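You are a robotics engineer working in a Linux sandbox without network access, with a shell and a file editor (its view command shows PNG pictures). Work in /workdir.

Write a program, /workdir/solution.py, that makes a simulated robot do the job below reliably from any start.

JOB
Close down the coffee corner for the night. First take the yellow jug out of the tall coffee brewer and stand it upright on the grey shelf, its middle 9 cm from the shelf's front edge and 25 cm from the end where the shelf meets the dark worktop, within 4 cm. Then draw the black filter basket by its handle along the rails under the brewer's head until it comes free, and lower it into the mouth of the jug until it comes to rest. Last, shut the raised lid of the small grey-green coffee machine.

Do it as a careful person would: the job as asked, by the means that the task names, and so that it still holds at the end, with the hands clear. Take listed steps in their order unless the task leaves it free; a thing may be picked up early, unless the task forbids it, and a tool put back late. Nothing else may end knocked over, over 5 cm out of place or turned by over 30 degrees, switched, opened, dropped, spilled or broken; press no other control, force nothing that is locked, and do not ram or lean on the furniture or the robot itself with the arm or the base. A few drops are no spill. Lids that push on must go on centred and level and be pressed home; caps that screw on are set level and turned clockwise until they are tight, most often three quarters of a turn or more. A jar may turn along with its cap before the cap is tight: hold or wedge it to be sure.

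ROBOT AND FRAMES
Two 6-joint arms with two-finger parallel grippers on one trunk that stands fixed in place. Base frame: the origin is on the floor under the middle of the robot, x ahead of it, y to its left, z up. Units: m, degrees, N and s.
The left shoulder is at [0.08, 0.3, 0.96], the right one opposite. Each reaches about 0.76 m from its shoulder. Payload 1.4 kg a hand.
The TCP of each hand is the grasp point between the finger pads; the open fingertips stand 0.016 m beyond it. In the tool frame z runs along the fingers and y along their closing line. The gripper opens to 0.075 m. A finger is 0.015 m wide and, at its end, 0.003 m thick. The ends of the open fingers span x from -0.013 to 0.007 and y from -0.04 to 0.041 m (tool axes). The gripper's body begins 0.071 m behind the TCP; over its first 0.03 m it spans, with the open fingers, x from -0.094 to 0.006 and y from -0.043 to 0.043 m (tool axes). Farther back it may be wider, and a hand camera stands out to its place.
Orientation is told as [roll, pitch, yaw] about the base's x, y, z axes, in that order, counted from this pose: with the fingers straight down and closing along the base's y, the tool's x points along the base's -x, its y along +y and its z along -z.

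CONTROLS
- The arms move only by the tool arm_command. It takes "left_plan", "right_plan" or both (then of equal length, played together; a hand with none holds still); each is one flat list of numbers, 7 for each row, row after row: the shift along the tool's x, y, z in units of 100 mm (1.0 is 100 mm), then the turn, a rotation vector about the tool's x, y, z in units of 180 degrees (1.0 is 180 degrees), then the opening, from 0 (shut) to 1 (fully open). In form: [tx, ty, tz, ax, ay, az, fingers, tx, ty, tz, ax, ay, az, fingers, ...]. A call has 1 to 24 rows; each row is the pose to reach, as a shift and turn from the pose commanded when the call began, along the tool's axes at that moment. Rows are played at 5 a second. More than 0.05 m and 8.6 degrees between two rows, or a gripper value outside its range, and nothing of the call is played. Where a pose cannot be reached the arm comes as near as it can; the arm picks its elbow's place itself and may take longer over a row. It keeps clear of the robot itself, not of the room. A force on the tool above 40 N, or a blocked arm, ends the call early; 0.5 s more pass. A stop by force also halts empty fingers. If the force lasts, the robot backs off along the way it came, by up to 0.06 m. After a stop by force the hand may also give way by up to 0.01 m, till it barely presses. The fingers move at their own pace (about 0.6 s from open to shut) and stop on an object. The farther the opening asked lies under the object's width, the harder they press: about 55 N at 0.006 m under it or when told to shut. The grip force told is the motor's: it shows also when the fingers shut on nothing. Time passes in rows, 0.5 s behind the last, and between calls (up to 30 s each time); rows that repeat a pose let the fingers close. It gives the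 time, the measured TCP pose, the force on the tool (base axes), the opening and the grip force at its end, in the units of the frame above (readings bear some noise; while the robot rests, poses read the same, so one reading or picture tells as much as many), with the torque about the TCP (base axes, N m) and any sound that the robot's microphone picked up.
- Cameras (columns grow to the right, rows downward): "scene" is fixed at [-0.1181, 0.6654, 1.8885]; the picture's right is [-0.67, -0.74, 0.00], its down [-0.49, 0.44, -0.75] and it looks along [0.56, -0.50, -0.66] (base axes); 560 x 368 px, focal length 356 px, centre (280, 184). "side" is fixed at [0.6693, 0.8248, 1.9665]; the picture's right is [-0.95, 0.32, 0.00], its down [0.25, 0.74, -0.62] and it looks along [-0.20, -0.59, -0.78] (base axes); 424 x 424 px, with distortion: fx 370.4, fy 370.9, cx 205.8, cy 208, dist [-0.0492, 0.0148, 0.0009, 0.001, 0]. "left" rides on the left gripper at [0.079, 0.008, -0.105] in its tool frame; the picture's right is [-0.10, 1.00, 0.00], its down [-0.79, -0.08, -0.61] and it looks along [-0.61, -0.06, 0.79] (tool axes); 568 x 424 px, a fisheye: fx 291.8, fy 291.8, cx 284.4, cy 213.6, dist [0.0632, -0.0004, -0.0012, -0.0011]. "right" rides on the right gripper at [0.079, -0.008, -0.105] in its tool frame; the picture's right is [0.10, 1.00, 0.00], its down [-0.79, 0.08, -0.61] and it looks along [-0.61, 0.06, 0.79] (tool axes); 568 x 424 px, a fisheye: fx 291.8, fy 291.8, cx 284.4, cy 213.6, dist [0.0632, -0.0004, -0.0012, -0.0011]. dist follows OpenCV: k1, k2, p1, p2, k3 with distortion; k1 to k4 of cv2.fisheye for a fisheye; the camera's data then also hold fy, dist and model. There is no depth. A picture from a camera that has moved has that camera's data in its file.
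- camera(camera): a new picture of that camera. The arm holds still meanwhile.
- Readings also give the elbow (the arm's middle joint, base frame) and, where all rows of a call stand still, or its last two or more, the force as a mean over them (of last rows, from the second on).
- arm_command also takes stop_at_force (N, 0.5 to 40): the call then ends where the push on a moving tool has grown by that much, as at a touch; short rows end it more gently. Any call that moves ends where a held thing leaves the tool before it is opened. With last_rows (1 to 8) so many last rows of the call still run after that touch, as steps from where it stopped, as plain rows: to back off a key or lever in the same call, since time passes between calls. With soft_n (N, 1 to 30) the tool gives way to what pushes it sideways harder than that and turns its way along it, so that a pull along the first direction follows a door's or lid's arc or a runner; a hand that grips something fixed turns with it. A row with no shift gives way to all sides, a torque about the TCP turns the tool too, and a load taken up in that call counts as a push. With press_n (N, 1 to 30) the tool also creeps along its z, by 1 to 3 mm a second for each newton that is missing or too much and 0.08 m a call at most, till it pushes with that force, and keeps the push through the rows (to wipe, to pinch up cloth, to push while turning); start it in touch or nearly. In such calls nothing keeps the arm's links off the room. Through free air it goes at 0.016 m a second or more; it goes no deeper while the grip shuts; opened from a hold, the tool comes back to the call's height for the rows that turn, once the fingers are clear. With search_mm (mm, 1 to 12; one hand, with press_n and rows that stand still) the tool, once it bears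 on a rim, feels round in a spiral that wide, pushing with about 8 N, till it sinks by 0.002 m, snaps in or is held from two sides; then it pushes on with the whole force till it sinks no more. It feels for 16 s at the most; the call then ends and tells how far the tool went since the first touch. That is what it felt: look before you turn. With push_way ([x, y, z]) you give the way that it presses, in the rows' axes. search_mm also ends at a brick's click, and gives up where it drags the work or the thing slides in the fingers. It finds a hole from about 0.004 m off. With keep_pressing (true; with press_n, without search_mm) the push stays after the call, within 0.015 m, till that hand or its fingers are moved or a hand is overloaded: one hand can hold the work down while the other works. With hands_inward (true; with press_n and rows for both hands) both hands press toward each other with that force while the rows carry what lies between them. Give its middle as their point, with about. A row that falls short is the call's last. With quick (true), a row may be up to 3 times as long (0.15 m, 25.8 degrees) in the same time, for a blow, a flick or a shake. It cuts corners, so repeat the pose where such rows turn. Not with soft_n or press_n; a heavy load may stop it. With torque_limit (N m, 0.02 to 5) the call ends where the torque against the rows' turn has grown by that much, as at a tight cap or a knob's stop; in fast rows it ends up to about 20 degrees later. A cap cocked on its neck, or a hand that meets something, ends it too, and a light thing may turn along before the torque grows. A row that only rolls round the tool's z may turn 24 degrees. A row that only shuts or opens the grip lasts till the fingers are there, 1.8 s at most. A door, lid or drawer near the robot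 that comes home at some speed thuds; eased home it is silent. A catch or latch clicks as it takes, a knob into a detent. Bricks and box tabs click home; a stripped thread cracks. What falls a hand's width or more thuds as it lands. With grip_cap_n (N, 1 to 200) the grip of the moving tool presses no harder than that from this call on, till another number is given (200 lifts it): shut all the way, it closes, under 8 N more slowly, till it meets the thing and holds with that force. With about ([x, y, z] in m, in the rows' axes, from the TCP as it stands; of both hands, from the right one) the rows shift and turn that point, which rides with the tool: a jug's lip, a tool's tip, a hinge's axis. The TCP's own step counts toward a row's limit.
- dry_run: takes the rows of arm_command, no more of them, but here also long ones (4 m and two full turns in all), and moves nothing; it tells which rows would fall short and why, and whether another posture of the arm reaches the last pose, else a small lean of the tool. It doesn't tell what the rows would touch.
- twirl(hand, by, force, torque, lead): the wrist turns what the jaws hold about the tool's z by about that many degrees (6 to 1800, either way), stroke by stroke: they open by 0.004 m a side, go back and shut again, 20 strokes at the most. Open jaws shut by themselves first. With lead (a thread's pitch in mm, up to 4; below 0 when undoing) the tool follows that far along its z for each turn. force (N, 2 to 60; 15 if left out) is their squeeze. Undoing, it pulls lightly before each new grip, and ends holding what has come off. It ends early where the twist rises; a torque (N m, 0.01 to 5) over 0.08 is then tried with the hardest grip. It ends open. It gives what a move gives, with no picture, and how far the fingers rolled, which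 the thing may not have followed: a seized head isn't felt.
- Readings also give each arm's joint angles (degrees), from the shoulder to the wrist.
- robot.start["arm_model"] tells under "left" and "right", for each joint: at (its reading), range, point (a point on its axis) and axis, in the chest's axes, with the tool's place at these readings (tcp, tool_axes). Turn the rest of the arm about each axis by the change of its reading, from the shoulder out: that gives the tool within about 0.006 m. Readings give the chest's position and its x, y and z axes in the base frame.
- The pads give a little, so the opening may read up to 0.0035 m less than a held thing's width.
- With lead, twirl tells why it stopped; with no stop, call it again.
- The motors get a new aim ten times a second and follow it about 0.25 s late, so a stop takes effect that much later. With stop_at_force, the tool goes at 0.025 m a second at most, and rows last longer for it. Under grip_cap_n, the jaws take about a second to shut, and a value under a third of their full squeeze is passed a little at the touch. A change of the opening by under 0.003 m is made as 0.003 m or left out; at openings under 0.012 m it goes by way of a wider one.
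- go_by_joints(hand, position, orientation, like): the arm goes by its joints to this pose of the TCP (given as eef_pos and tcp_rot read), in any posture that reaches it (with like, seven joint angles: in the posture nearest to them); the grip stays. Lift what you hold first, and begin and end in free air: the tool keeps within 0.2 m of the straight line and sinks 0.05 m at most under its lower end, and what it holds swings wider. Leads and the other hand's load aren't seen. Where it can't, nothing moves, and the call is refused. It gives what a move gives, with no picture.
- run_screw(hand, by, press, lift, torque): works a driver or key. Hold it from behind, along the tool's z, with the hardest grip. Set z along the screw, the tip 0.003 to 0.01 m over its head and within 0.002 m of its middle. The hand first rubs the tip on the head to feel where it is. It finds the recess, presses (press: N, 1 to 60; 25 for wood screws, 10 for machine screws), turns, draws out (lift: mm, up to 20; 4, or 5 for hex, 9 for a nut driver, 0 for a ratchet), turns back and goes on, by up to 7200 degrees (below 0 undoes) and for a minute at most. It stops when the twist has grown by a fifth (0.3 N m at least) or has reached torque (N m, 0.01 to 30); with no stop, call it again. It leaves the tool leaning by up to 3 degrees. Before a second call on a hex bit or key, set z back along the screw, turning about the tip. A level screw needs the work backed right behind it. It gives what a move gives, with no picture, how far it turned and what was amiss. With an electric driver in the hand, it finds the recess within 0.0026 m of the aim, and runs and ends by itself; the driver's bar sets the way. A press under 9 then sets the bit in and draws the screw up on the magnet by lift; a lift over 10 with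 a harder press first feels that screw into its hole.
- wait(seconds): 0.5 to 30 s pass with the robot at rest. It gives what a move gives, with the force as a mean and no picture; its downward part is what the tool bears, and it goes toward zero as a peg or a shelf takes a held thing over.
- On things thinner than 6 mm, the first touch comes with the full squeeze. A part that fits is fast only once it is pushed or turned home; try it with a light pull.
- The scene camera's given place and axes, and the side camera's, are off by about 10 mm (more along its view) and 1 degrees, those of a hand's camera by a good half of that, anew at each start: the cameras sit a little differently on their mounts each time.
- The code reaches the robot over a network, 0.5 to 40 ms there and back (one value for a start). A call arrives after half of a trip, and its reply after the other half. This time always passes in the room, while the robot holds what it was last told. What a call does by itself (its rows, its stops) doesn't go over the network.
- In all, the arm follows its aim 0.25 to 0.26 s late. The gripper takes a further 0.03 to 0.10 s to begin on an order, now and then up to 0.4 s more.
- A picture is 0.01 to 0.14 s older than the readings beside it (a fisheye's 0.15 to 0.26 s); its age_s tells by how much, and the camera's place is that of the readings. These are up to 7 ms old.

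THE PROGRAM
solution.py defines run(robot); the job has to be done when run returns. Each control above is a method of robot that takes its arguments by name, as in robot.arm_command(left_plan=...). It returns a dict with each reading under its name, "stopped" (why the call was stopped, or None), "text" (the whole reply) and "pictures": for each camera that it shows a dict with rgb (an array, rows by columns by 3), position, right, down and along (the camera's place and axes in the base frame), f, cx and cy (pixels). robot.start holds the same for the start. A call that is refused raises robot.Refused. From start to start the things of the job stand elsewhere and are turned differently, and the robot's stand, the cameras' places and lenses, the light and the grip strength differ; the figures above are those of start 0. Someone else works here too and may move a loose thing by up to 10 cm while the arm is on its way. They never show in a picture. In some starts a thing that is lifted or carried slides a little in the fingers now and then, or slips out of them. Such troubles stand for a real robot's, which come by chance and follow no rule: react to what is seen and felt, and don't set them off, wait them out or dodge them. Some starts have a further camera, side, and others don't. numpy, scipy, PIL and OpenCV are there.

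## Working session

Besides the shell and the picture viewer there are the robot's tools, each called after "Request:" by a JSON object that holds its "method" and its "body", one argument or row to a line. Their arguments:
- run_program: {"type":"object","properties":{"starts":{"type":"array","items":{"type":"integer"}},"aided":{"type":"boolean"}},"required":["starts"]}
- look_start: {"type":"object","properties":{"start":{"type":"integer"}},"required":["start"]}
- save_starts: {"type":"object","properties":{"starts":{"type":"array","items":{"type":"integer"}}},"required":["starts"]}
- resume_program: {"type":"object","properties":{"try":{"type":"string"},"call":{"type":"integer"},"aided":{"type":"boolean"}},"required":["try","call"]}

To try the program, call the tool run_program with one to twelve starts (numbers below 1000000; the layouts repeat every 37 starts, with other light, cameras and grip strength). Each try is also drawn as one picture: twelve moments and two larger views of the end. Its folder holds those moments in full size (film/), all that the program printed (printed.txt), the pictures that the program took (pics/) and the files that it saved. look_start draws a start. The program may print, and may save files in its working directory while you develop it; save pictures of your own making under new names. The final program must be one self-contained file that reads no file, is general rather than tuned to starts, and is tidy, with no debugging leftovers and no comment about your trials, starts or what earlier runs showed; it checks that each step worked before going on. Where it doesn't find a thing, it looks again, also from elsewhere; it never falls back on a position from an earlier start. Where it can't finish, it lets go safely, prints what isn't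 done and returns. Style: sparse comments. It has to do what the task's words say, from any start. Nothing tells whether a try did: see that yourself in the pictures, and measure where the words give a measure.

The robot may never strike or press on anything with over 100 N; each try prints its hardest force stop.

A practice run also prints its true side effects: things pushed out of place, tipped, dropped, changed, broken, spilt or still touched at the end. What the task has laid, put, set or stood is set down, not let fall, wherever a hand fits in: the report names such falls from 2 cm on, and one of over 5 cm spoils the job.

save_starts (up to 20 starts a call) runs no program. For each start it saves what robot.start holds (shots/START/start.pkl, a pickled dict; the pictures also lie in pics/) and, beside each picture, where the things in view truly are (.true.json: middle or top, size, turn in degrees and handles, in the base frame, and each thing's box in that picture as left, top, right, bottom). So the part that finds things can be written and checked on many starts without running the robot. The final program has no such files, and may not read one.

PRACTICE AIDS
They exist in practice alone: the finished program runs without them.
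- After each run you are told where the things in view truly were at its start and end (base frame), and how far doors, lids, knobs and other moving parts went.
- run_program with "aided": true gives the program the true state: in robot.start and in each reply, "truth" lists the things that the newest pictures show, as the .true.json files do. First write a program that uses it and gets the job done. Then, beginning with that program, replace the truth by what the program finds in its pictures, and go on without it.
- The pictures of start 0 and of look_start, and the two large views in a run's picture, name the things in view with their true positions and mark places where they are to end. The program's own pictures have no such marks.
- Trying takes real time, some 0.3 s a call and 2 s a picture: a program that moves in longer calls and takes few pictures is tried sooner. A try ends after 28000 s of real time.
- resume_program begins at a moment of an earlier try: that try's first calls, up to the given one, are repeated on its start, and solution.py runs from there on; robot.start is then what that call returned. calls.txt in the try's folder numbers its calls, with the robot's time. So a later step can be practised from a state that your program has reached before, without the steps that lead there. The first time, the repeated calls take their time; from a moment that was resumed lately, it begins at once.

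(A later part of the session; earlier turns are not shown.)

Request:
{"method": "run_program", "body": {
  "starts": [259,261,262,264,265,266,267,268,272,273,274,276],
  "aided": false
}}

```text
start 259: the program ran to its end; ended at 172 s after 82 calls; force stops 0; side effects: none; picture: runs/043_start259/film.png
truly, at the start (base frame, m): yellow coffee jug middle [0.59, -0.145, 1.023], turned 88.0 degrees; coffee shelf top [0.55, 0.3, 0.9], turned -90.0 degrees; mesh filter basket middle [0.524, -0.135, 1.273], turned -90.0 degrees; coffee pad machine lid middle [0.637, 0.082, 1.251], turned to 60.0 degrees (shut 0.0, open 95.0); filter coffee brewer plug middle [0.51, -0.275, 1.0], turned -180.0 degrees; coffee pad machine brew button middle [0.516, 0.082, 1.1], slid to -0.0 (shut 0.0, open 0.004); steel airpot middle [0.684, 0.266, 1.052], turned -152.0 degrees; coffee pad machine middle [0.647, 0.082, 1.035], turned -90.0 degrees; kitchen roll middle [0.765, 0.4, 1.027], turned -90.0 degrees; pad machine water tank middle [0.742, 0.082, 1.038], turned -90.0 degrees
truly, at the end (base frame, m): yellow coffee jug middle [0.524, 0.43, 0.995], turned 82.0 degrees; coffee shelf top [0.55, 0.3, 0.9], turned -90.0 degrees; mesh filter basket middle [0.501, 0.363, 1.059], turned -25.0 degrees; coffee pad machine lid middle [0.594, 0.082, 1.193], turned to -0.0 degrees (shut 0.0, open 95.0); filter coffee brewer plug middle [0.51, -0.275, 1.0], turned -180.0 degrees; filter coffee brewer brew button middle [0.464, -0.197, 1.392], slid to -0.0 (shut 0.0, open 0.004); filter coffee brewer cord middle [0.525, -0.253, 0.922]
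truly, parts that move: coffee pad machine lid turns from 0 (shut) to 95 (open) degrees: 60 at the start, -0 to 60 on the way, -0 at the end; coffee pad machine brew button slides from 0 (shut) to 4 (open) mm: -0 at the start, -0 to -0 on the way, -0 at the end; steel airpot lid turns from 0 (shut) to 105 (open) degrees: -0 at the start, -0 to -0 on the way, -0 at the end; steel airpot pump button slides from 0 (shut) to 32 (open) mm: -0 at the start, -0 to -0 on the way, -0 at the end; filter coffee brewer brew button slides from 0 (shut) to 4 (open) mm: -0 at the start, -0 to -0 on the way, -0 at the end; filter coffee brewer tank lid turns from 0 (shut) to 100 (open) degrees: -0 at the start, -0 to -0 on the way, -0 at the end

start 261: the program ran to its end; ended at 239 s after 115 calls; force stops 0; side effects: none; picture: runs/043_start261/film.png
truly, at the start (base frame, m): yellow coffee jug middle [0.556, -0.251, 1.023], turned 14.0 degrees; coffee shelf top [0.55, 0.2, 0.9], turned -90.0 degrees; mesh filter basket middle [0.524, -0.235, 1.273], turned -90.0 degrees; coffee pad machine lid middle [0.637, -0.018, 1.251], turned to 60.0 degrees (shut 0.0, open 95.0); filter coffee brewer cord middle [0.525, -0.353, 0.922]; filter coffee brewer plug middle [0.51, -0.375, 1.0], turned -180.0 degrees; steel airpot middle [0.684, 0.166, 1.052], turned -152.0 degrees; kitchen roll middle [0.765, 0.3, 1.027], turned -90.0 degrees; coffee pad machine brew button middle [0.516, -0.018, 1.1], slid to -0.0 (shut 0.0, open 0.004); coffee pad machine middle [0.647, -0.018, 1.035], turned -90.0 degrees
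truly, at the end (base frame, m): yellow coffee jug middle [0.509, 0.317, 0.995], turned 138.0 degrees; mesh filter basket middle [0.498, 0.266, 1.059], turned -42.0 degrees; coffee pad machine lid middle [0.594, -0.018, 1.193], turned to -0.0 degrees (shut 0.0, open 95.0); filter coffee brewer plug middle [0.51, -0.375, 1.0], turned -180.0 degrees; filter coffee brewer brew button middle [0.464, -0.297, 1.392], slid to -0.0 (shut 0.0, open 0.004); filter coffee brewer cord middle [0.525, -0.353, 0.922]
truly, parts that move: coffee pad machine lid turns from 0 (shut) to 95 (open) degrees: 60 at the start, -0 to 60 on the way, -0 at the end; coffee pad machine brew button slides from 0 (shut) to 4 (open) mm: -0 at the start, -0 to -0 on the way, -0 at the end; filter coffee brewer brew button slides from 0 (shut) to 4 (open) mm: -0 at the start, -0 to -0 on the way, -0 at the end; filter coffee brewer tank lid turns from 0 (shut) to 100 (open) degrees: -0 at the start, -0 to -0 on the way, -0 at the end; steel airpot lid turns from 0 (shut) to 105 (open) degrees: -0 at the start, -0 to -0 on the way, -0 at the end; steel airpot pump button slides from 0 (shut) to 32 (open) mm: -0 at the start, -0 to -0 on the way, -0 at the end

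start 262: the program ran to its end; ended at 168 s after 83 calls; force stops 0; side effects: none; picture: runs/043_start262/film.png
truly, at the start (base frame, m): yellow coffee jug middle [0.596, -0.323, 1.023], turned -76.0 degrees; coffee shelf top [0.55, 0.1, 0.9], turned -90.0 degrees; mesh filter basket middle [0.524, -0.335, 1.273], turned -90.0 degrees; coffee pad machine lid middle [0.637, -0.118, 1.251], turned to 60.0 degrees (shut 0.0, open 95.0); filter coffee brewer cord middle [0.525, -0.453, 0.922]; filter coffee brewer plug middle [0.51, -0.475, 1.0], turned -180.0 degrees; coffee pad machine brew button middle [0.516, -0.118, 1.1], slid to -0.0 (shut 0.0, open 0.004); coffee pad machine middle [0.647, -0.118, 1.035], turned -90.0 degrees; coffee drawers top drawer middle [0.461, 0.679, 0.766], slid to 0.0 (shut 0.0, open 0.39); kitchen roll middle [0.765, 0.2, 1.027], turned -90.0 degrees; steel airpot middle [0.684, 0.066, 1.052], turned -152.0 degrees
truly, at the end (base frame, m): yellow coffee jug middle [0.537, 0.207, 0.995], turned -72.0 degrees; coffee shelf top [0.55, 0.1, 0.9], turned -90.0 degrees; mesh filter basket middle [0.487, 0.208, 1.069], turned -60.0 degrees; coffee pad machine lid middle [0.594, -0.118, 1.193], turned to -0.0 degrees (shut 0.0, open 95.0); filter coffee brewer plug middle [0.51, -0.475, 1.0], turned -180.0 degrees; filter coffee brewer brew button middle [0.464, -0.397, 1.392], slid to -0.0 (shut 0.0, open 0.004); filter coffee brewer cord middle [0.525, -0.453, 0.922]; coffee pad machine brew button middle [0.516, -0.118, 1.1], slid to -0.0 (shut 0.0, open 0.004)
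truly, parts that move: coffee pad machine lid turns from 0 (shut) to 95 (open) degrees: 60 at the start, -0 to 60 on the way, -0 at the end; coffee pad machine brew button slides from 0 (shut) to 4 (open) mm: -0 at the start, -0 to -0 on the way, -0 at the end; coffee drawers top drawer slides from 0 (shut) to 390 (open) mm: 0 at the start, 0 to 0 on the way, 0 at the end; filter coffee brewer brew button slides from 0 (shut) to 4 (open) mm: -0 at the start, -0 to -0 on the way, -0 at the end; filter coffee brewer tank lid turns from 0 (shut) to 100 (open) degrees: -0 at the start, -0 to -0 on the way, -0 at the end; steel airpot lid turns from 0 (shut) to 105 (open) degrees: -0 at the start, -0 to -0 on the way, -0 at the end; steel airpot pump button slides from 0 (shut) to 32 (open) mm: -0 at the start, -0 to -0 on the way, -0 at the end

start 264: the program ran to its end; ended at 234 s after 114 calls; force stops 0; side effects: none; picture: runs/043_start264/film.png
truly, at the start (base frame, m): yellow coffee jug middle [0.547, -0.206, 1.023], turned 23.0 degrees; coffee shelf top [0.55, 0.2, 0.9], turned -90.0 degrees; mesh filter basket middle [0.524, -0.235, 1.273], turned -90.0 degrees; coffee pad machine lid middle [0.637, -0.018, 1.251], turned to 60.0 degrees (shut 0.0, open 95.0); filter coffee brewer cord middle [0.525, -0.353, 0.922]; filter coffee brewer plug middle [0.51, -0.375, 1.0], turned -180.0 degrees; steel airpot middle [0.684, 0.166, 1.052], turned -152.0 degrees; kitchen roll middle [0.765, 0.3, 1.027], turned -90.0 degrees; coffee pad machine brew button middle [0.516, -0.018, 1.1], slid to -0.0 (shut 0.0, open 0.004); coffee pad machine middle [0.647, -0.018, 1.035], turned -90.0 degrees
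truly, at the end (base frame, m): yellow coffee jug middle [0.538, 0.338, 0.995], turned 100.0 degrees; coffee shelf top [0.55, 0.2, 0.9], turned -90.0 degrees; mesh filter basket middle [0.512, 0.279, 1.059], turned -43.0 degrees; coffee pad machine lid middle [0.594, -0.018, 1.193], turned to -0.0 degrees (shut 0.0, open 95.0); filter coffee brewer plug middle [0.51, -0.375, 1.0], turned -180.0 degrees; filter coffee brewer brew button middle [0.464, -0.297, 1.392], slid to -0.0 (shut 0.0, open 0.004); filter coffee brewer cord middle [0.525, -0.353, 0.922]
truly, parts that move: coffee pad machine lid turns from 0 (shut) to 95 (open) degrees: 60 at the start, -0 to 60 on the way, -0 at the end; coffee pad machine brew button slides from 0 (shut) to 4 (open) mm: -0 at the start, -0 to -0 on the way, -0 at the end; filter coffee brewer brew button slides from 0 (shut) to 4 (open) mm: -0 at the start, -0 to -0 on the way, -0 at the end; filter coffee brewer tank lid turns from 0 (shut) to 100 (open) degrees: -0 at the start, -0 to -0 on the way, -0 at the end; steel airpot lid turns from 0 (shut) to 105 (open) degrees: -0 at the start, -0 to -0 on the way, -0 at the end; steel airpot pump button slides from 0 (shut) to 32 (open) mm: -0 at the start, -0 to -0 on the way, -0 at the end; coffee drawers top drawer slides from 0 (shut) to 390 (open) mm: 0 at the start, 0 to 0 on the way, 0 at the end

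start 265: the program ran to its end; ended at 230 s after 116 calls; force stops 0; side effects: none; picture: runs/043_start265/film.png
truly, at the start (base frame, m): yellow coffee jug middle [0.563, -0.213, 1.023], turned 22.0 degrees; coffee shelf top [0.55, 0.2, 0.9], turned -90.0 degrees; mesh filter basket middle [0.524, -0.235, 1.273], turned -90.0 degrees; coffee pad machine lid middle [0.637, -0.018, 1.251], turned to 60.0 degrees (shut 0.0, open 95.0); filter coffee brewer cord middle [0.525, -0.353, 0.922]; filter coffee brewer plug middle [0.51, -0.375, 1.0], turned -180.0 degrees; steel airpot middle [0.684, 0.166, 1.052], turned -152.0 degrees; kitchen roll middle [0.765, 0.3, 1.027], turned -90.0 degrees; coffee pad machine brew button middle [0.516, -0.018, 1.1], slid to -0.0 (shut 0.0, open 0.004); coffee pad machine middle [0.647, -0.018, 1.035], turned -90.0 degrees
truly, at the end (base frame, m): yellow coffee jug middle [0.514, 0.318, 0.995], turned 104.0 degrees; mesh filter basket middle [0.491, 0.259, 1.059], turned -41.0 degrees; coffee pad machine lid middle [0.594, -0.018, 1.193], turned to -0.0 degrees (shut 0.0, open 95.0); filter coffee brewer plug middle [0.51, -0.375, 1.0], turned -180.0 degrees; filter coffee brewer brew button middle [0.464, -0.297, 1.392], slid to -0.0 (shut 0.0, open 0.004); filter coffee brewer cord middle [0.525, -0.353, 0.922]
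truly, parts that move: coffee pad machine lid turns from 0 (shut) to 95 (open) degrees: 60 at the start, -0 to 60 on the way, -0 at the end; coffee pad machine brew button slides from 0 (shut) to 4 (open) mm: -0 at the start, -0 to -0 on the way, -0 at the end; filter coffee brewer brew button slides from 0 (shut) to 4 (open) mm: -0 at the start, -0 to -0 on the way, -0 at the end; filter coffee brewer tank lid turns from 0 (shut) to 100 (open) degrees: -0 at the start, -0 to -0 on the way, -0 at the end; steel airpot lid turns from 0 (shut) to 105 (open) degrees: -0 at the start, -0 to -0 on the way, -0 at the end; steel airpot pump button slides from 0 (shut) to 32 (open) mm: -0 at the start, -0 to -0 on the way, -0 at the end

start 266: the program ran to its end; ended at 242 s after 121 calls; force stops 0; side effects: none; picture: runs/043_start266/film.png
truly, at the start (base frame, m): yellow coffee jug middle [0.56, -0.249, 1.023], turned 15.0 degrees; coffee shelf top [0.55, 0.2, 0.9], turned -90.0 degrees; mesh filter basket middle [0.524, -0.235, 1.273], turned -90.0 degrees; coffee pad machine lid middle [0.637, -0.018, 1.251], turned to 60.0 degrees (shut 0.0, open 95.0); filter coffee brewer plug middle [0.51, -0.375, 1.0], turned -180.0 degrees; steel airpot middle [0.684, 0.166, 1.052], turned -152.0 degrees; kitchen roll middle [0.765, 0.3, 1.027], turned -90.0 degrees; coffee pad machine middle [0.647, -0.018, 1.035], turned -90.0 degrees
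truly, at the end (base frame, m): yellow coffee jug middle [0.518, 0.323, 0.995], turned 106.0 degrees; coffee shelf top [0.55, 0.2, 0.9], turned -90.0 degrees; mesh filter basket middle [0.488, 0.266, 1.069], turned -49.0 degrees; coffee pad machine lid middle [0.594, -0.018, 1.193], turned to -0.0 degrees (shut 0.0, open 95.0); filter coffee brewer plug middle [0.51, -0.375, 1.0], turned -180.0 degrees; filter coffee brewer brew button middle [0.464, -0.297, 1.392], slid to -0.0 (shut 0.0, open 0.004); filter coffee brewer cord middle [0.525, -0.353, 0.922]
truly, parts that move: coffee pad machine lid turns from 0 (shut) to 95 (open) degrees: 60 at the start, -0 to 60 on the way, -0 at the end; steel airpot lid turns from 0 (shut) to 105 (open) degrees: -0 at the start, -0 to -0 on the way, -0 at the end; coffee pad machine brew button slides from 0 (shut) to 4 (open) mm: -0 at the start, -0 to -0 on the way, -0 at the end; filter coffee brewer brew button slides from 0 (shut) to 4 (open) mm: -0 at the start, -0 to -0 on the way, -0 at the end; filter coffee brewer tank lid turns from 0 (shut) to 100 (open) degrees: -0 at the start, -0 to -0 on the way, -0 at the end; steel airpot pump button slides from 0 (shut) to 32 (open) mm: -0 at the start, -0 to -0 on the way, -0 at the end

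start 267: the program ran to its end; ended at 213 s after 105 calls; force stops 0; side effects: none; picture: runs/043_start267/film.png
truly, at the start (base frame, m): yellow coffee jug middle [0.561, -0.13, 1.023], turned -77.0 degrees; coffee shelf top [0.55, 0.3, 0.9], turned -90.0 degrees; mesh filter basket middle [0.524, -0.135, 1.273], turned -90.0 degrees; coffee pad machine lid middle [0.637, 0.082, 1.251], turned to 60.0 degrees (shut 0.0, open 95.0); filter coffee brewer plug middle [0.51, -0.275, 1.0], turned -180.0 degrees; coffee pad machine brew button middle [0.516, 0.082, 1.1], slid to -0.0 (shut 0.0, open 0.004); steel airpot middle [0.684, 0.266, 1.052], turned -152.0 degrees; coffee pad machine middle [0.647, 0.082, 1.035], turned -90.0 degrees; kitchen roll middle [0.765, 0.4, 1.027], turned -90.0 degrees; pad machine water tank middle [0.742, 0.082, 1.038], turned -90.0 degrees
truly, at the end (base frame, m): yellow coffee jug middle [0.525, 0.412, 0.995], turned -94.0 degrees; coffee shelf top [0.55, 0.3, 0.9], turned -90.0 degrees; mesh filter basket middle [0.482, 0.441, 1.059], turned -94.0 degrees; coffee pad machine lid middle [0.594, 0.082, 1.193], turned to -0.0 degrees (shut 0.0, open 95.0); filter coffee brewer plug middle [0.51, -0.275, 1.0], turned -180.0 degrees; filter coffee brewer cord middle [0.525, -0.253, 0.922]; filter coffee brewer brew button middle [0.464, -0.197, 1.392], slid to -0.0 (shut 0.0, open 0.004)
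truly, parts that move: coffee pad machine lid turns from 0 (shut) to 95 (open) degrees: 60 at the start, -0 to 60 on the way, -0 at the end; coffee pad machine brew button slides from 0 (shut) to 4 (open) mm: -0 at the start, -0 to -0 on the way, -0 at the end; steel airpot lid turns from 0 (shut) to 105 (open) degrees: -0 at the start, -0 to -0 on the way, -0 at the end; filter coffee brewer brew button slides from 0 (shut) to 4 (open) mm: -0 at the start, -0 to -0 on the way, -0 at the end; filter coffee brewer tank lid turns from 0 (shut) to 100 (open) degrees: -0 at the start, -0 to -0 on the way, -0 at the end; steel airpot pump button slides from 0 (shut) to 32 (open) mm: -0 at the start, -0 to -0 on the way, -0 at the end

start 268: the program ran to its end; ended at 175 s after 84 calls; force stops 0; side effects: none; picture: runs/043_start268/film.png
truly, at the start (base frame, m): yellow coffee jug middle [0.562, -0.248, 1.023], turned 91.0 degrees; coffee shelf top [0.55, 0.2, 0.9], turned -90.0 degrees; mesh filter basket middle [0.524, -0.235, 1.273], turned -90.0 degrees; coffee pad machine lid middle [0.637, -0.018, 1.251], turned to 60.0 degrees (shut 0.0, open 95.0); filter coffee brewer cord middle [0.525, -0.353, 0.922]; filter coffee brewer plug middle [0.51, -0.375, 1.0], turned -180.0 degrees; steel airpot middle [0.684, 0.166, 1.052], turned -152.0 degrees; kitchen roll middle [0.765, 0.3, 1.027], turned -90.0 degrees; coffee pad machine middle [0.647, -0.018, 1.035], turned -90.0 degrees
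truly, at the end (base frame, m): yellow coffee jug middle [0.52, 0.335, 0.995], turned 90.0 degrees; coffee shelf top [0.55, 0.2, 0.9], turned -90.0 degrees; mesh filter basket middle [0.489, 0.271, 1.069], turned -41.0 degrees; coffee pad machine lid middle [0.594, -0.018, 1.193], turned to -0.0 degrees (shut 0.0, open 95.0); filter coffee brewer plug middle [0.51, -0.375, 1.0], turned -180.0 degrees; filter coffee brewer brew button middle [0.464, -0.297, 1.392], slid to -0.0 (shut 0.0, open 0.004); filter coffee brewer cord middle [0.525, -0.353, 0.922]
truly, parts that move: coffee pad machine lid turns from 0 (shut) to 95 (open) degrees: 60 at the start, -0 to 60 on the way, -0 at the end; coffee pad machine brew button slides from 0 (shut) to 4 (open) mm: -0 at the start, -0 to -0 on the way, -0 at the end; filter coffee brewer brew button slides from 0 (shut) to 4 (open) mm: -0 at the start, -0 to -0 on the way, -0 at the end; filter coffee brewer tank lid turns from 0 (shut) to 100 (open) degrees: -0 at the start, -0 to -0 on the way, -0 at the end; steel airpot lid turns from 0 (shut) to 105 (open) degrees: -0 at the start, -0 to -0 on the way, -0 at the end; steel airpot pump button slides from 0 (shut) to 32 (open) mm: -0 at the start, -0 to -0 on the way, -0 at the end

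start 272: the program ran to its end; ended at 227 s after 115 calls; force stops 0; side effects: none; picture: runs/043_start272/film.png
truly, at the start (base frame, m): yellow coffee jug middle [0.567, -0.248, 1.023], turned -90.0 degrees; coffee shelf top [0.55, 0.2, 0.9], turned -90.0 degrees; mesh filter basket middle [0.524, -0.235, 1.273], turned -90.0 degrees; coffee pad machine lid middle [0.637, -0.018, 1.251], turned to 60.0 degrees (shut 0.0, open 95.0); filter coffee brewer cord middle [0.525, -0.353, 0.922]; filter coffee brewer plug middle [0.51, -0.375, 1.0], turned -180.0 degrees; steel airpot middle [0.684, 0.166, 1.052], turned -152.0 degrees; kitchen roll middle [0.765, 0.3, 1.027], turned -90.0 degrees; coffee pad machine brew button middle [0.516, -0.018, 1.1], slid to -0.0 (shut 0.0, open 0.004); coffee pad machine middle [0.647, -0.018, 1.035], turned -90.0 degrees
truly, at the end (base frame, m): yellow coffee jug middle [0.522, 0.306, 0.995], turned -93.0 degrees; coffee shelf top [0.55, 0.2, 0.9], turned -90.0 degrees; mesh filter basket middle [0.493, 0.295, 1.069], turned -40.0 degrees; coffee pad machine lid middle [0.594, -0.018, 1.193], turned to -0.0 degrees (shut 0.0, open 95.0); filter coffee brewer plug middle [0.51, -0.375, 1.0], turned -180.0 degrees; filter coffee brewer brew button middle [0.464, -0.297, 1.392], slid to -0.0 (shut 0.0, open 0.004); filter coffee brewer cord middle [0.525, -0.353, 0.922]
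truly, parts that move: coffee pad machine lid turns from 0 (shut) to 95 (open) degrees: 60 at the start, -0 to 60 on the way, -0 at the end; coffee pad machine brew button slides from 0 (shut) to 4 (open) mm: -0 at the start, -0 to -0 on the way, -0 at the end; filter coffee brewer brew button slides from 0 (shut) to 4 (open) mm: -0 at the start, -0 to -0 on the way, -0 at the end; filter coffee brewer tank lid turns from 0 (shut) to 100 (open) degrees: -0 at the start, -0 to -0 on the way, -0 at the end; steel airpot lid turns from 0 (shut) to 105 (open) degrees: -0 at the start, -0 to -0 on the way, -0 at the end; steel airpot pump button slides from 0 (shut) to 32 (open) mm: -0 at the start, -0 to -0 on the way, -0 at the end

start 273: the program ran to its end; ended at 211 s after 108 calls; force stops 0; side effects: none; picture: runs/043_start273/film.png
truly, at the start (base frame, m): yellow coffee jug middle [0.556, -0.247, 1.023], turned -91.0 degrees; coffee shelf top [0.55, 0.2, 0.9], turned -90.0 degrees; mesh filter basket middle [0.524, -0.235, 1.273], turned -90.0 degrees; coffee pad machine lid middle [0.637, -0.018, 1.251], turned to 60.0 degrees (shut 0.0, open 95.0); filter coffee brewer cord middle [0.525, -0.353, 0.922]; filter coffee brewer plug middle [0.51, -0.375, 1.0], turned -180.0 degrees; steel airpot middle [0.684, 0.166, 1.052], turned -152.0 degrees; kitchen roll middle [0.765, 0.3, 1.027], turned -90.0 degrees; coffee pad machine brew button middle [0.516, -0.018, 1.1], slid to -0.0 (shut 0.0, open 0.004); coffee pad machine middle [0.647, -0.018, 1.035], turned -90.0 degrees
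truly, at the end (base frame, m): yellow coffee jug middle [0.534, 0.299, 0.995], turned -92.0 degrees; coffee shelf top [0.55, 0.2, 0.9], turned -90.0 degrees; mesh filter basket middle [0.503, 0.289, 1.069], turned -41.0 degrees; coffee pad machine lid middle [0.594, -0.018, 1.193], turned to -0.0 degrees (shut 0.0, open 95.0); filter coffee brewer plug middle [0.51, -0.375, 1.0], turned -180.0 degrees; filter coffee brewer brew button middle [0.464, -0.297, 1.392], slid to -0.0 (shut 0.0, open 0.004); filter coffee brewer cord middle [0.525, -0.353, 0.922]
truly, parts that move: coffee pad machine lid turns from 0 (shut) to 95 (open) degrees: 60 at the start, -0 to 60 on the way, -0 at the end; coffee pad machine brew button slides from 0 (shut) to 4 (open) mm: -0 at the start, -0 to -0 on the way, -0 at the end; filter coffee brewer tank lid turns from 0 (shut) to 100 (open) degrees: -0 at the start, -0 to -0 on the way, -0 at the end; filter coffee brewer brew button slides from 0 (shut) to 4 (open) mm: -0 at the start, -0 to -0 on the way, -0 at the end; steel airpot lid turns from 0 (shut) to 105 (open) degrees: -0 at the start, -0 to -0 on the way, -0 at the end; steel airpot pump button slides from 0 (shut) to 32 (open) mm: -0 at the start, -0 to -0 on the way, -0 at the end

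start 274: the program ran to its end; ended at 212 s after 106 calls; force stops 0; side effects: none; picture: runs/043_start274/film.png
truly, at the start (base frame, m): yellow coffee jug middle [0.586, -0.227, 1.023], turned -67.0 degrees; coffee shelf top [0.55, 0.2, 0.9], turned -90.0 degrees; mesh filter basket middle [0.524, -0.235, 1.273], turned -90.0 degrees; coffee pad machine lid middle [0.637, -0.018, 1.251], turned to 60.0 degrees (shut 0.0, open 95.0); filter coffee brewer cord middle [0.525, -0.353, 0.922]; filter coffee brewer plug middle [0.51, -0.375, 1.0], turned -180.0 degrees; steel airpot middle [0.684, 0.166, 1.052], turned -152.0 degrees; kitchen roll middle [0.765, 0.3, 1.027], turned -90.0 degrees; coffee pad machine brew button middle [0.516, -0.018, 1.1], slid to -0.0 (shut 0.0, open 0.004); coffee pad machine middle [0.647, -0.018, 1.035], turned -90.0 degrees
truly, at the end (base frame, m): yellow coffee jug middle [0.529, 0.302, 0.995], turned -92.0 degrees; coffee shelf top [0.55, 0.2, 0.9], turned -90.0 degrees; mesh filter basket middle [0.5, 0.291, 1.069], turned -40.0 degrees; coffee pad machine lid middle [0.594, -0.018, 1.193], turned to -0.0 degrees (shut 0.0, open 95.0); filter coffee brewer plug middle [0.51, -0.375, 1.0], turned -180.0 degrees; filter coffee brewer brew button middle [0.464, -0.297, 1.392], slid to -0.0 (shut 0.0, open 0.004); filter coffee brewer cord middle [0.525, -0.353, 0.922]
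truly, parts that move: coffee pad machine lid turns from 0 (shut) to 95 (open) degrees: 60 at the start, -0 to 60 on the way, -0 at the end; coffee pad machine brew button slides from 0 (shut) to 4 (open) mm: -0 at the start, -0 to -0 on the way, -0 at the end; steel airpot lid turns from 0 (shut) to 105 (open) degrees: -0 at the start, -0 to -0 on the way, -0 at the end; filter coffee brewer brew button slides from 0 (shut) to 4 (open) mm: -0 at the start, -0 to -0 on the way, -0 at the end; filter coffee brewer tank lid turns from 0 (shut) to 100 (open) degrees: -0 at the start, -0 to -0 on the way, -0 at the end; steel airpot pump button slides from 0 (shut) to 32 (open) mm: -0 at the start, -0 to -0 on the way, -0 at the end

start 276: the program ran to its end; ended at 237 s after 115 calls; force stops 0; side effects: none; picture: runs/043_start276/film.png
truly, at the start (base frame, m): yellow coffee jug middle [0.558, -0.243, 1.023], turned 19.0 degrees; coffee shelf top [0.55, 0.2, 0.9], turned -90.0 degrees; mesh filter basket middle [0.524, -0.235, 1.273], turned -90.0 degrees; coffee pad machine lid middle [0.637, -0.018, 1.251], turned to 60.0 degrees (shut 0.0, open 95.0); filter coffee brewer cord middle [0.525, -0.353, 0.922]; filter coffee brewer plug middle [0.51, -0.375, 1.0], turned -180.0 degrees; steel airpot middle [0.684, 0.166, 1.052], turned -152.0 degrees; kitchen roll middle [0.765, 0.3, 1.027], turned -90.0 degrees; coffee pad machine brew button middle [0.516, -0.018, 1.1], slid to -0.0 (shut 0.0, open 0.004); coffee pad machine middle [0.647, -0.018, 1.035], turned -90.0 degrees
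truly, at the end (base frame, m): yellow coffee jug middle [0.515, 0.326, 0.995], turned 135.0 degrees; coffee shelf top [0.55, 0.2, 0.9], turned -90.0 degrees; mesh filter basket middle [0.503, 0.274, 1.06], turned -44.0 degrees; coffee pad machine lid middle [0.594, -0.018, 1.193], turned to -0.0 degrees (shut 0.0, open 95.0); filter coffee brewer plug middle [0.51, -0.375, 1.0], turned -180.0 degrees; filter coffee brewer brew button middle [0.464, -0.297, 1.392], slid to -0.0 (shut 0.0, open 0.004); filter coffee brewer cord middle [0.525, -0.353, 0.922]
truly, parts that move: coffee pad machine lid turns from 0 (shut) to 95 (open) degrees: 60 at the start, -0 to 60 on the way, -0 at the end; coffee pad machine brew button slides from 0 (shut) to 4 (open) mm: -0 at the start, -0 to -0 on the way, -0 at the end; filter coffee brewer brew button slides from 0 (shut) to 4 (open) mm: -0 at the start, -0 to -0 on the way, -0 at the end; filter coffee brewer tank lid turns from 0 (shut) to 100 (open) degrees: -0 at the start, -0 to -0 on the way, -0 at the end; steel airpot lid turns from 0 (shut) to 105 (open) degrees: -0 at the start, -0 to -0 on the way, -0 at the end; steel airpot pump button slides from 0 (shut) to 32 (open) mm: -0 at the start, -0 to -0 on the way, -0 at the end
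```

```bash
cd /workdir; cat runs/043_*/printed.txt | head; ls runs/043_start273 runs/043_start273/film; ls runs/043_start273/pics | tail -14 | tr '\n' ' '; grep -h -i "thud\|sound\|heard" runs/043_*/calls.txt | cut -c1-160 | sort | uniq -c | head
```

```text
runs/043_start273:
calls.txt
film
film.png
pics
printed.txt
solution.py

runs/043_start273/film:
00_0s.png
01_19s.png
02_33s.png
03_52s.png
04_71s.png
05_82s.png
06_100s.png
07_112s.png
08_137s.png
09_161s.png
10_184s.png
11_211s.png
102_left.json 102_left.png 104_right.json 104_right.png 107_right.json 107_right.png 119_left.json 119_left.png 122_left.json 122_left.png 126_right.json 126_right.png 135_right.json 135_right.png 
```

View /workdir/runs/043_start273/film.png

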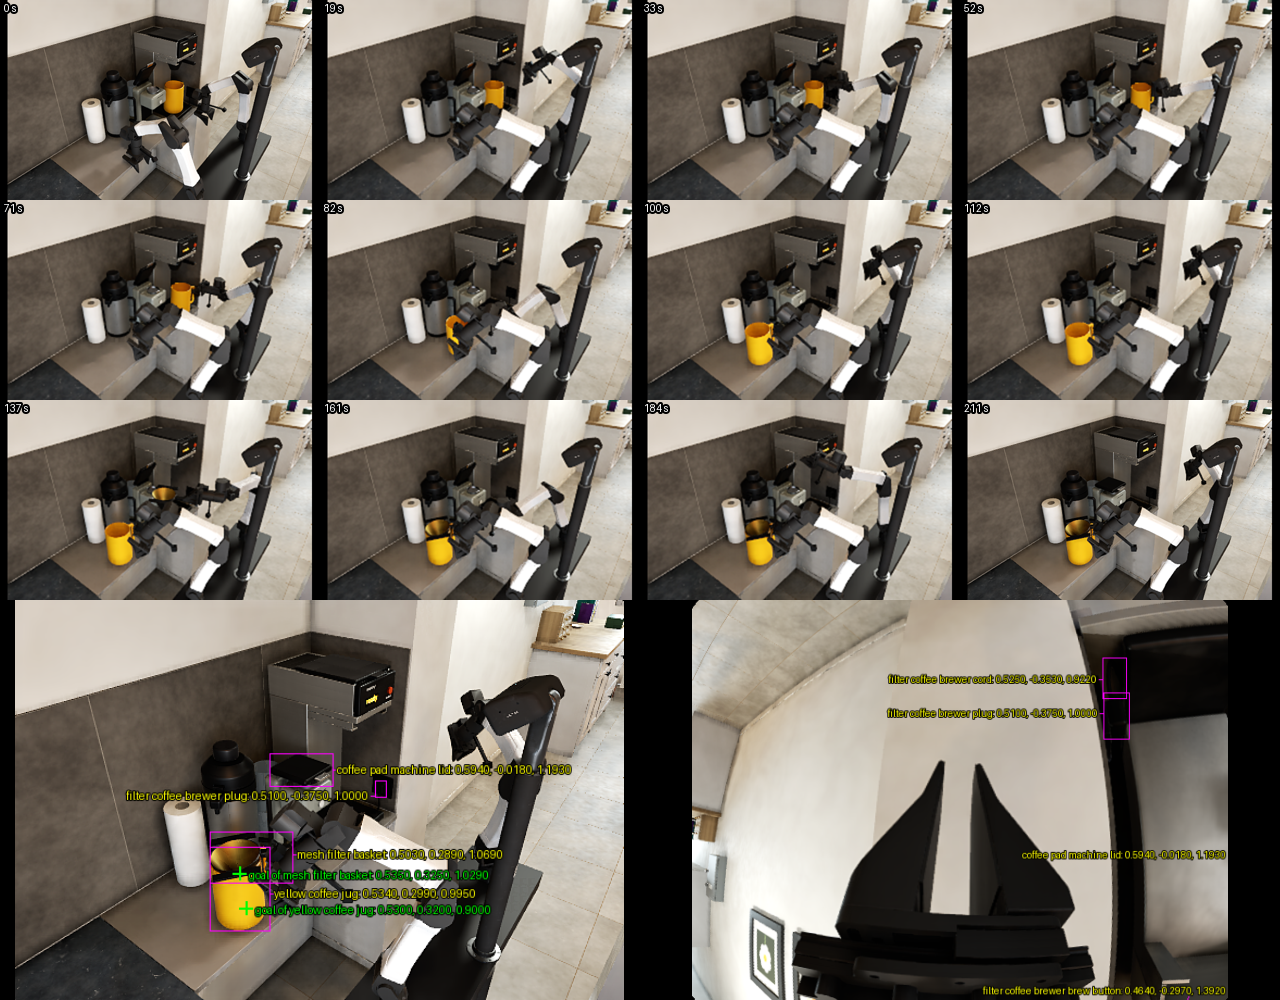

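```bash
cd /workdir; cat > dev/ends.py <<'EOF'
import sys,glob,cv2,numpy as np,os
ims=[]
for r in sorted(glob.glob('/workdir/runs/'+sys.argv[1])):
    f=sorted(glob.glob(r+'/pics/*_left.png'))[-2];im=cv2.imread(f)[::-1,::-1].copy();im=cv2.resize(im[60:],None,fx=.75,fy=.75)
    cv2.putText(im,os.path.basename(r),(5,20),0,.6,(0,255,0),2);ims.append(im)
while len(ims)%4: ims.append(0*ims[0])
cv2.imwrite('/workdir/dev/m.png',np.vstack([np.hstack(ims[i:i+4]) for i in range(0,len(ims),4)]))
EOF
python dev/ends.py '043_*'
```

```text
(no output)
```

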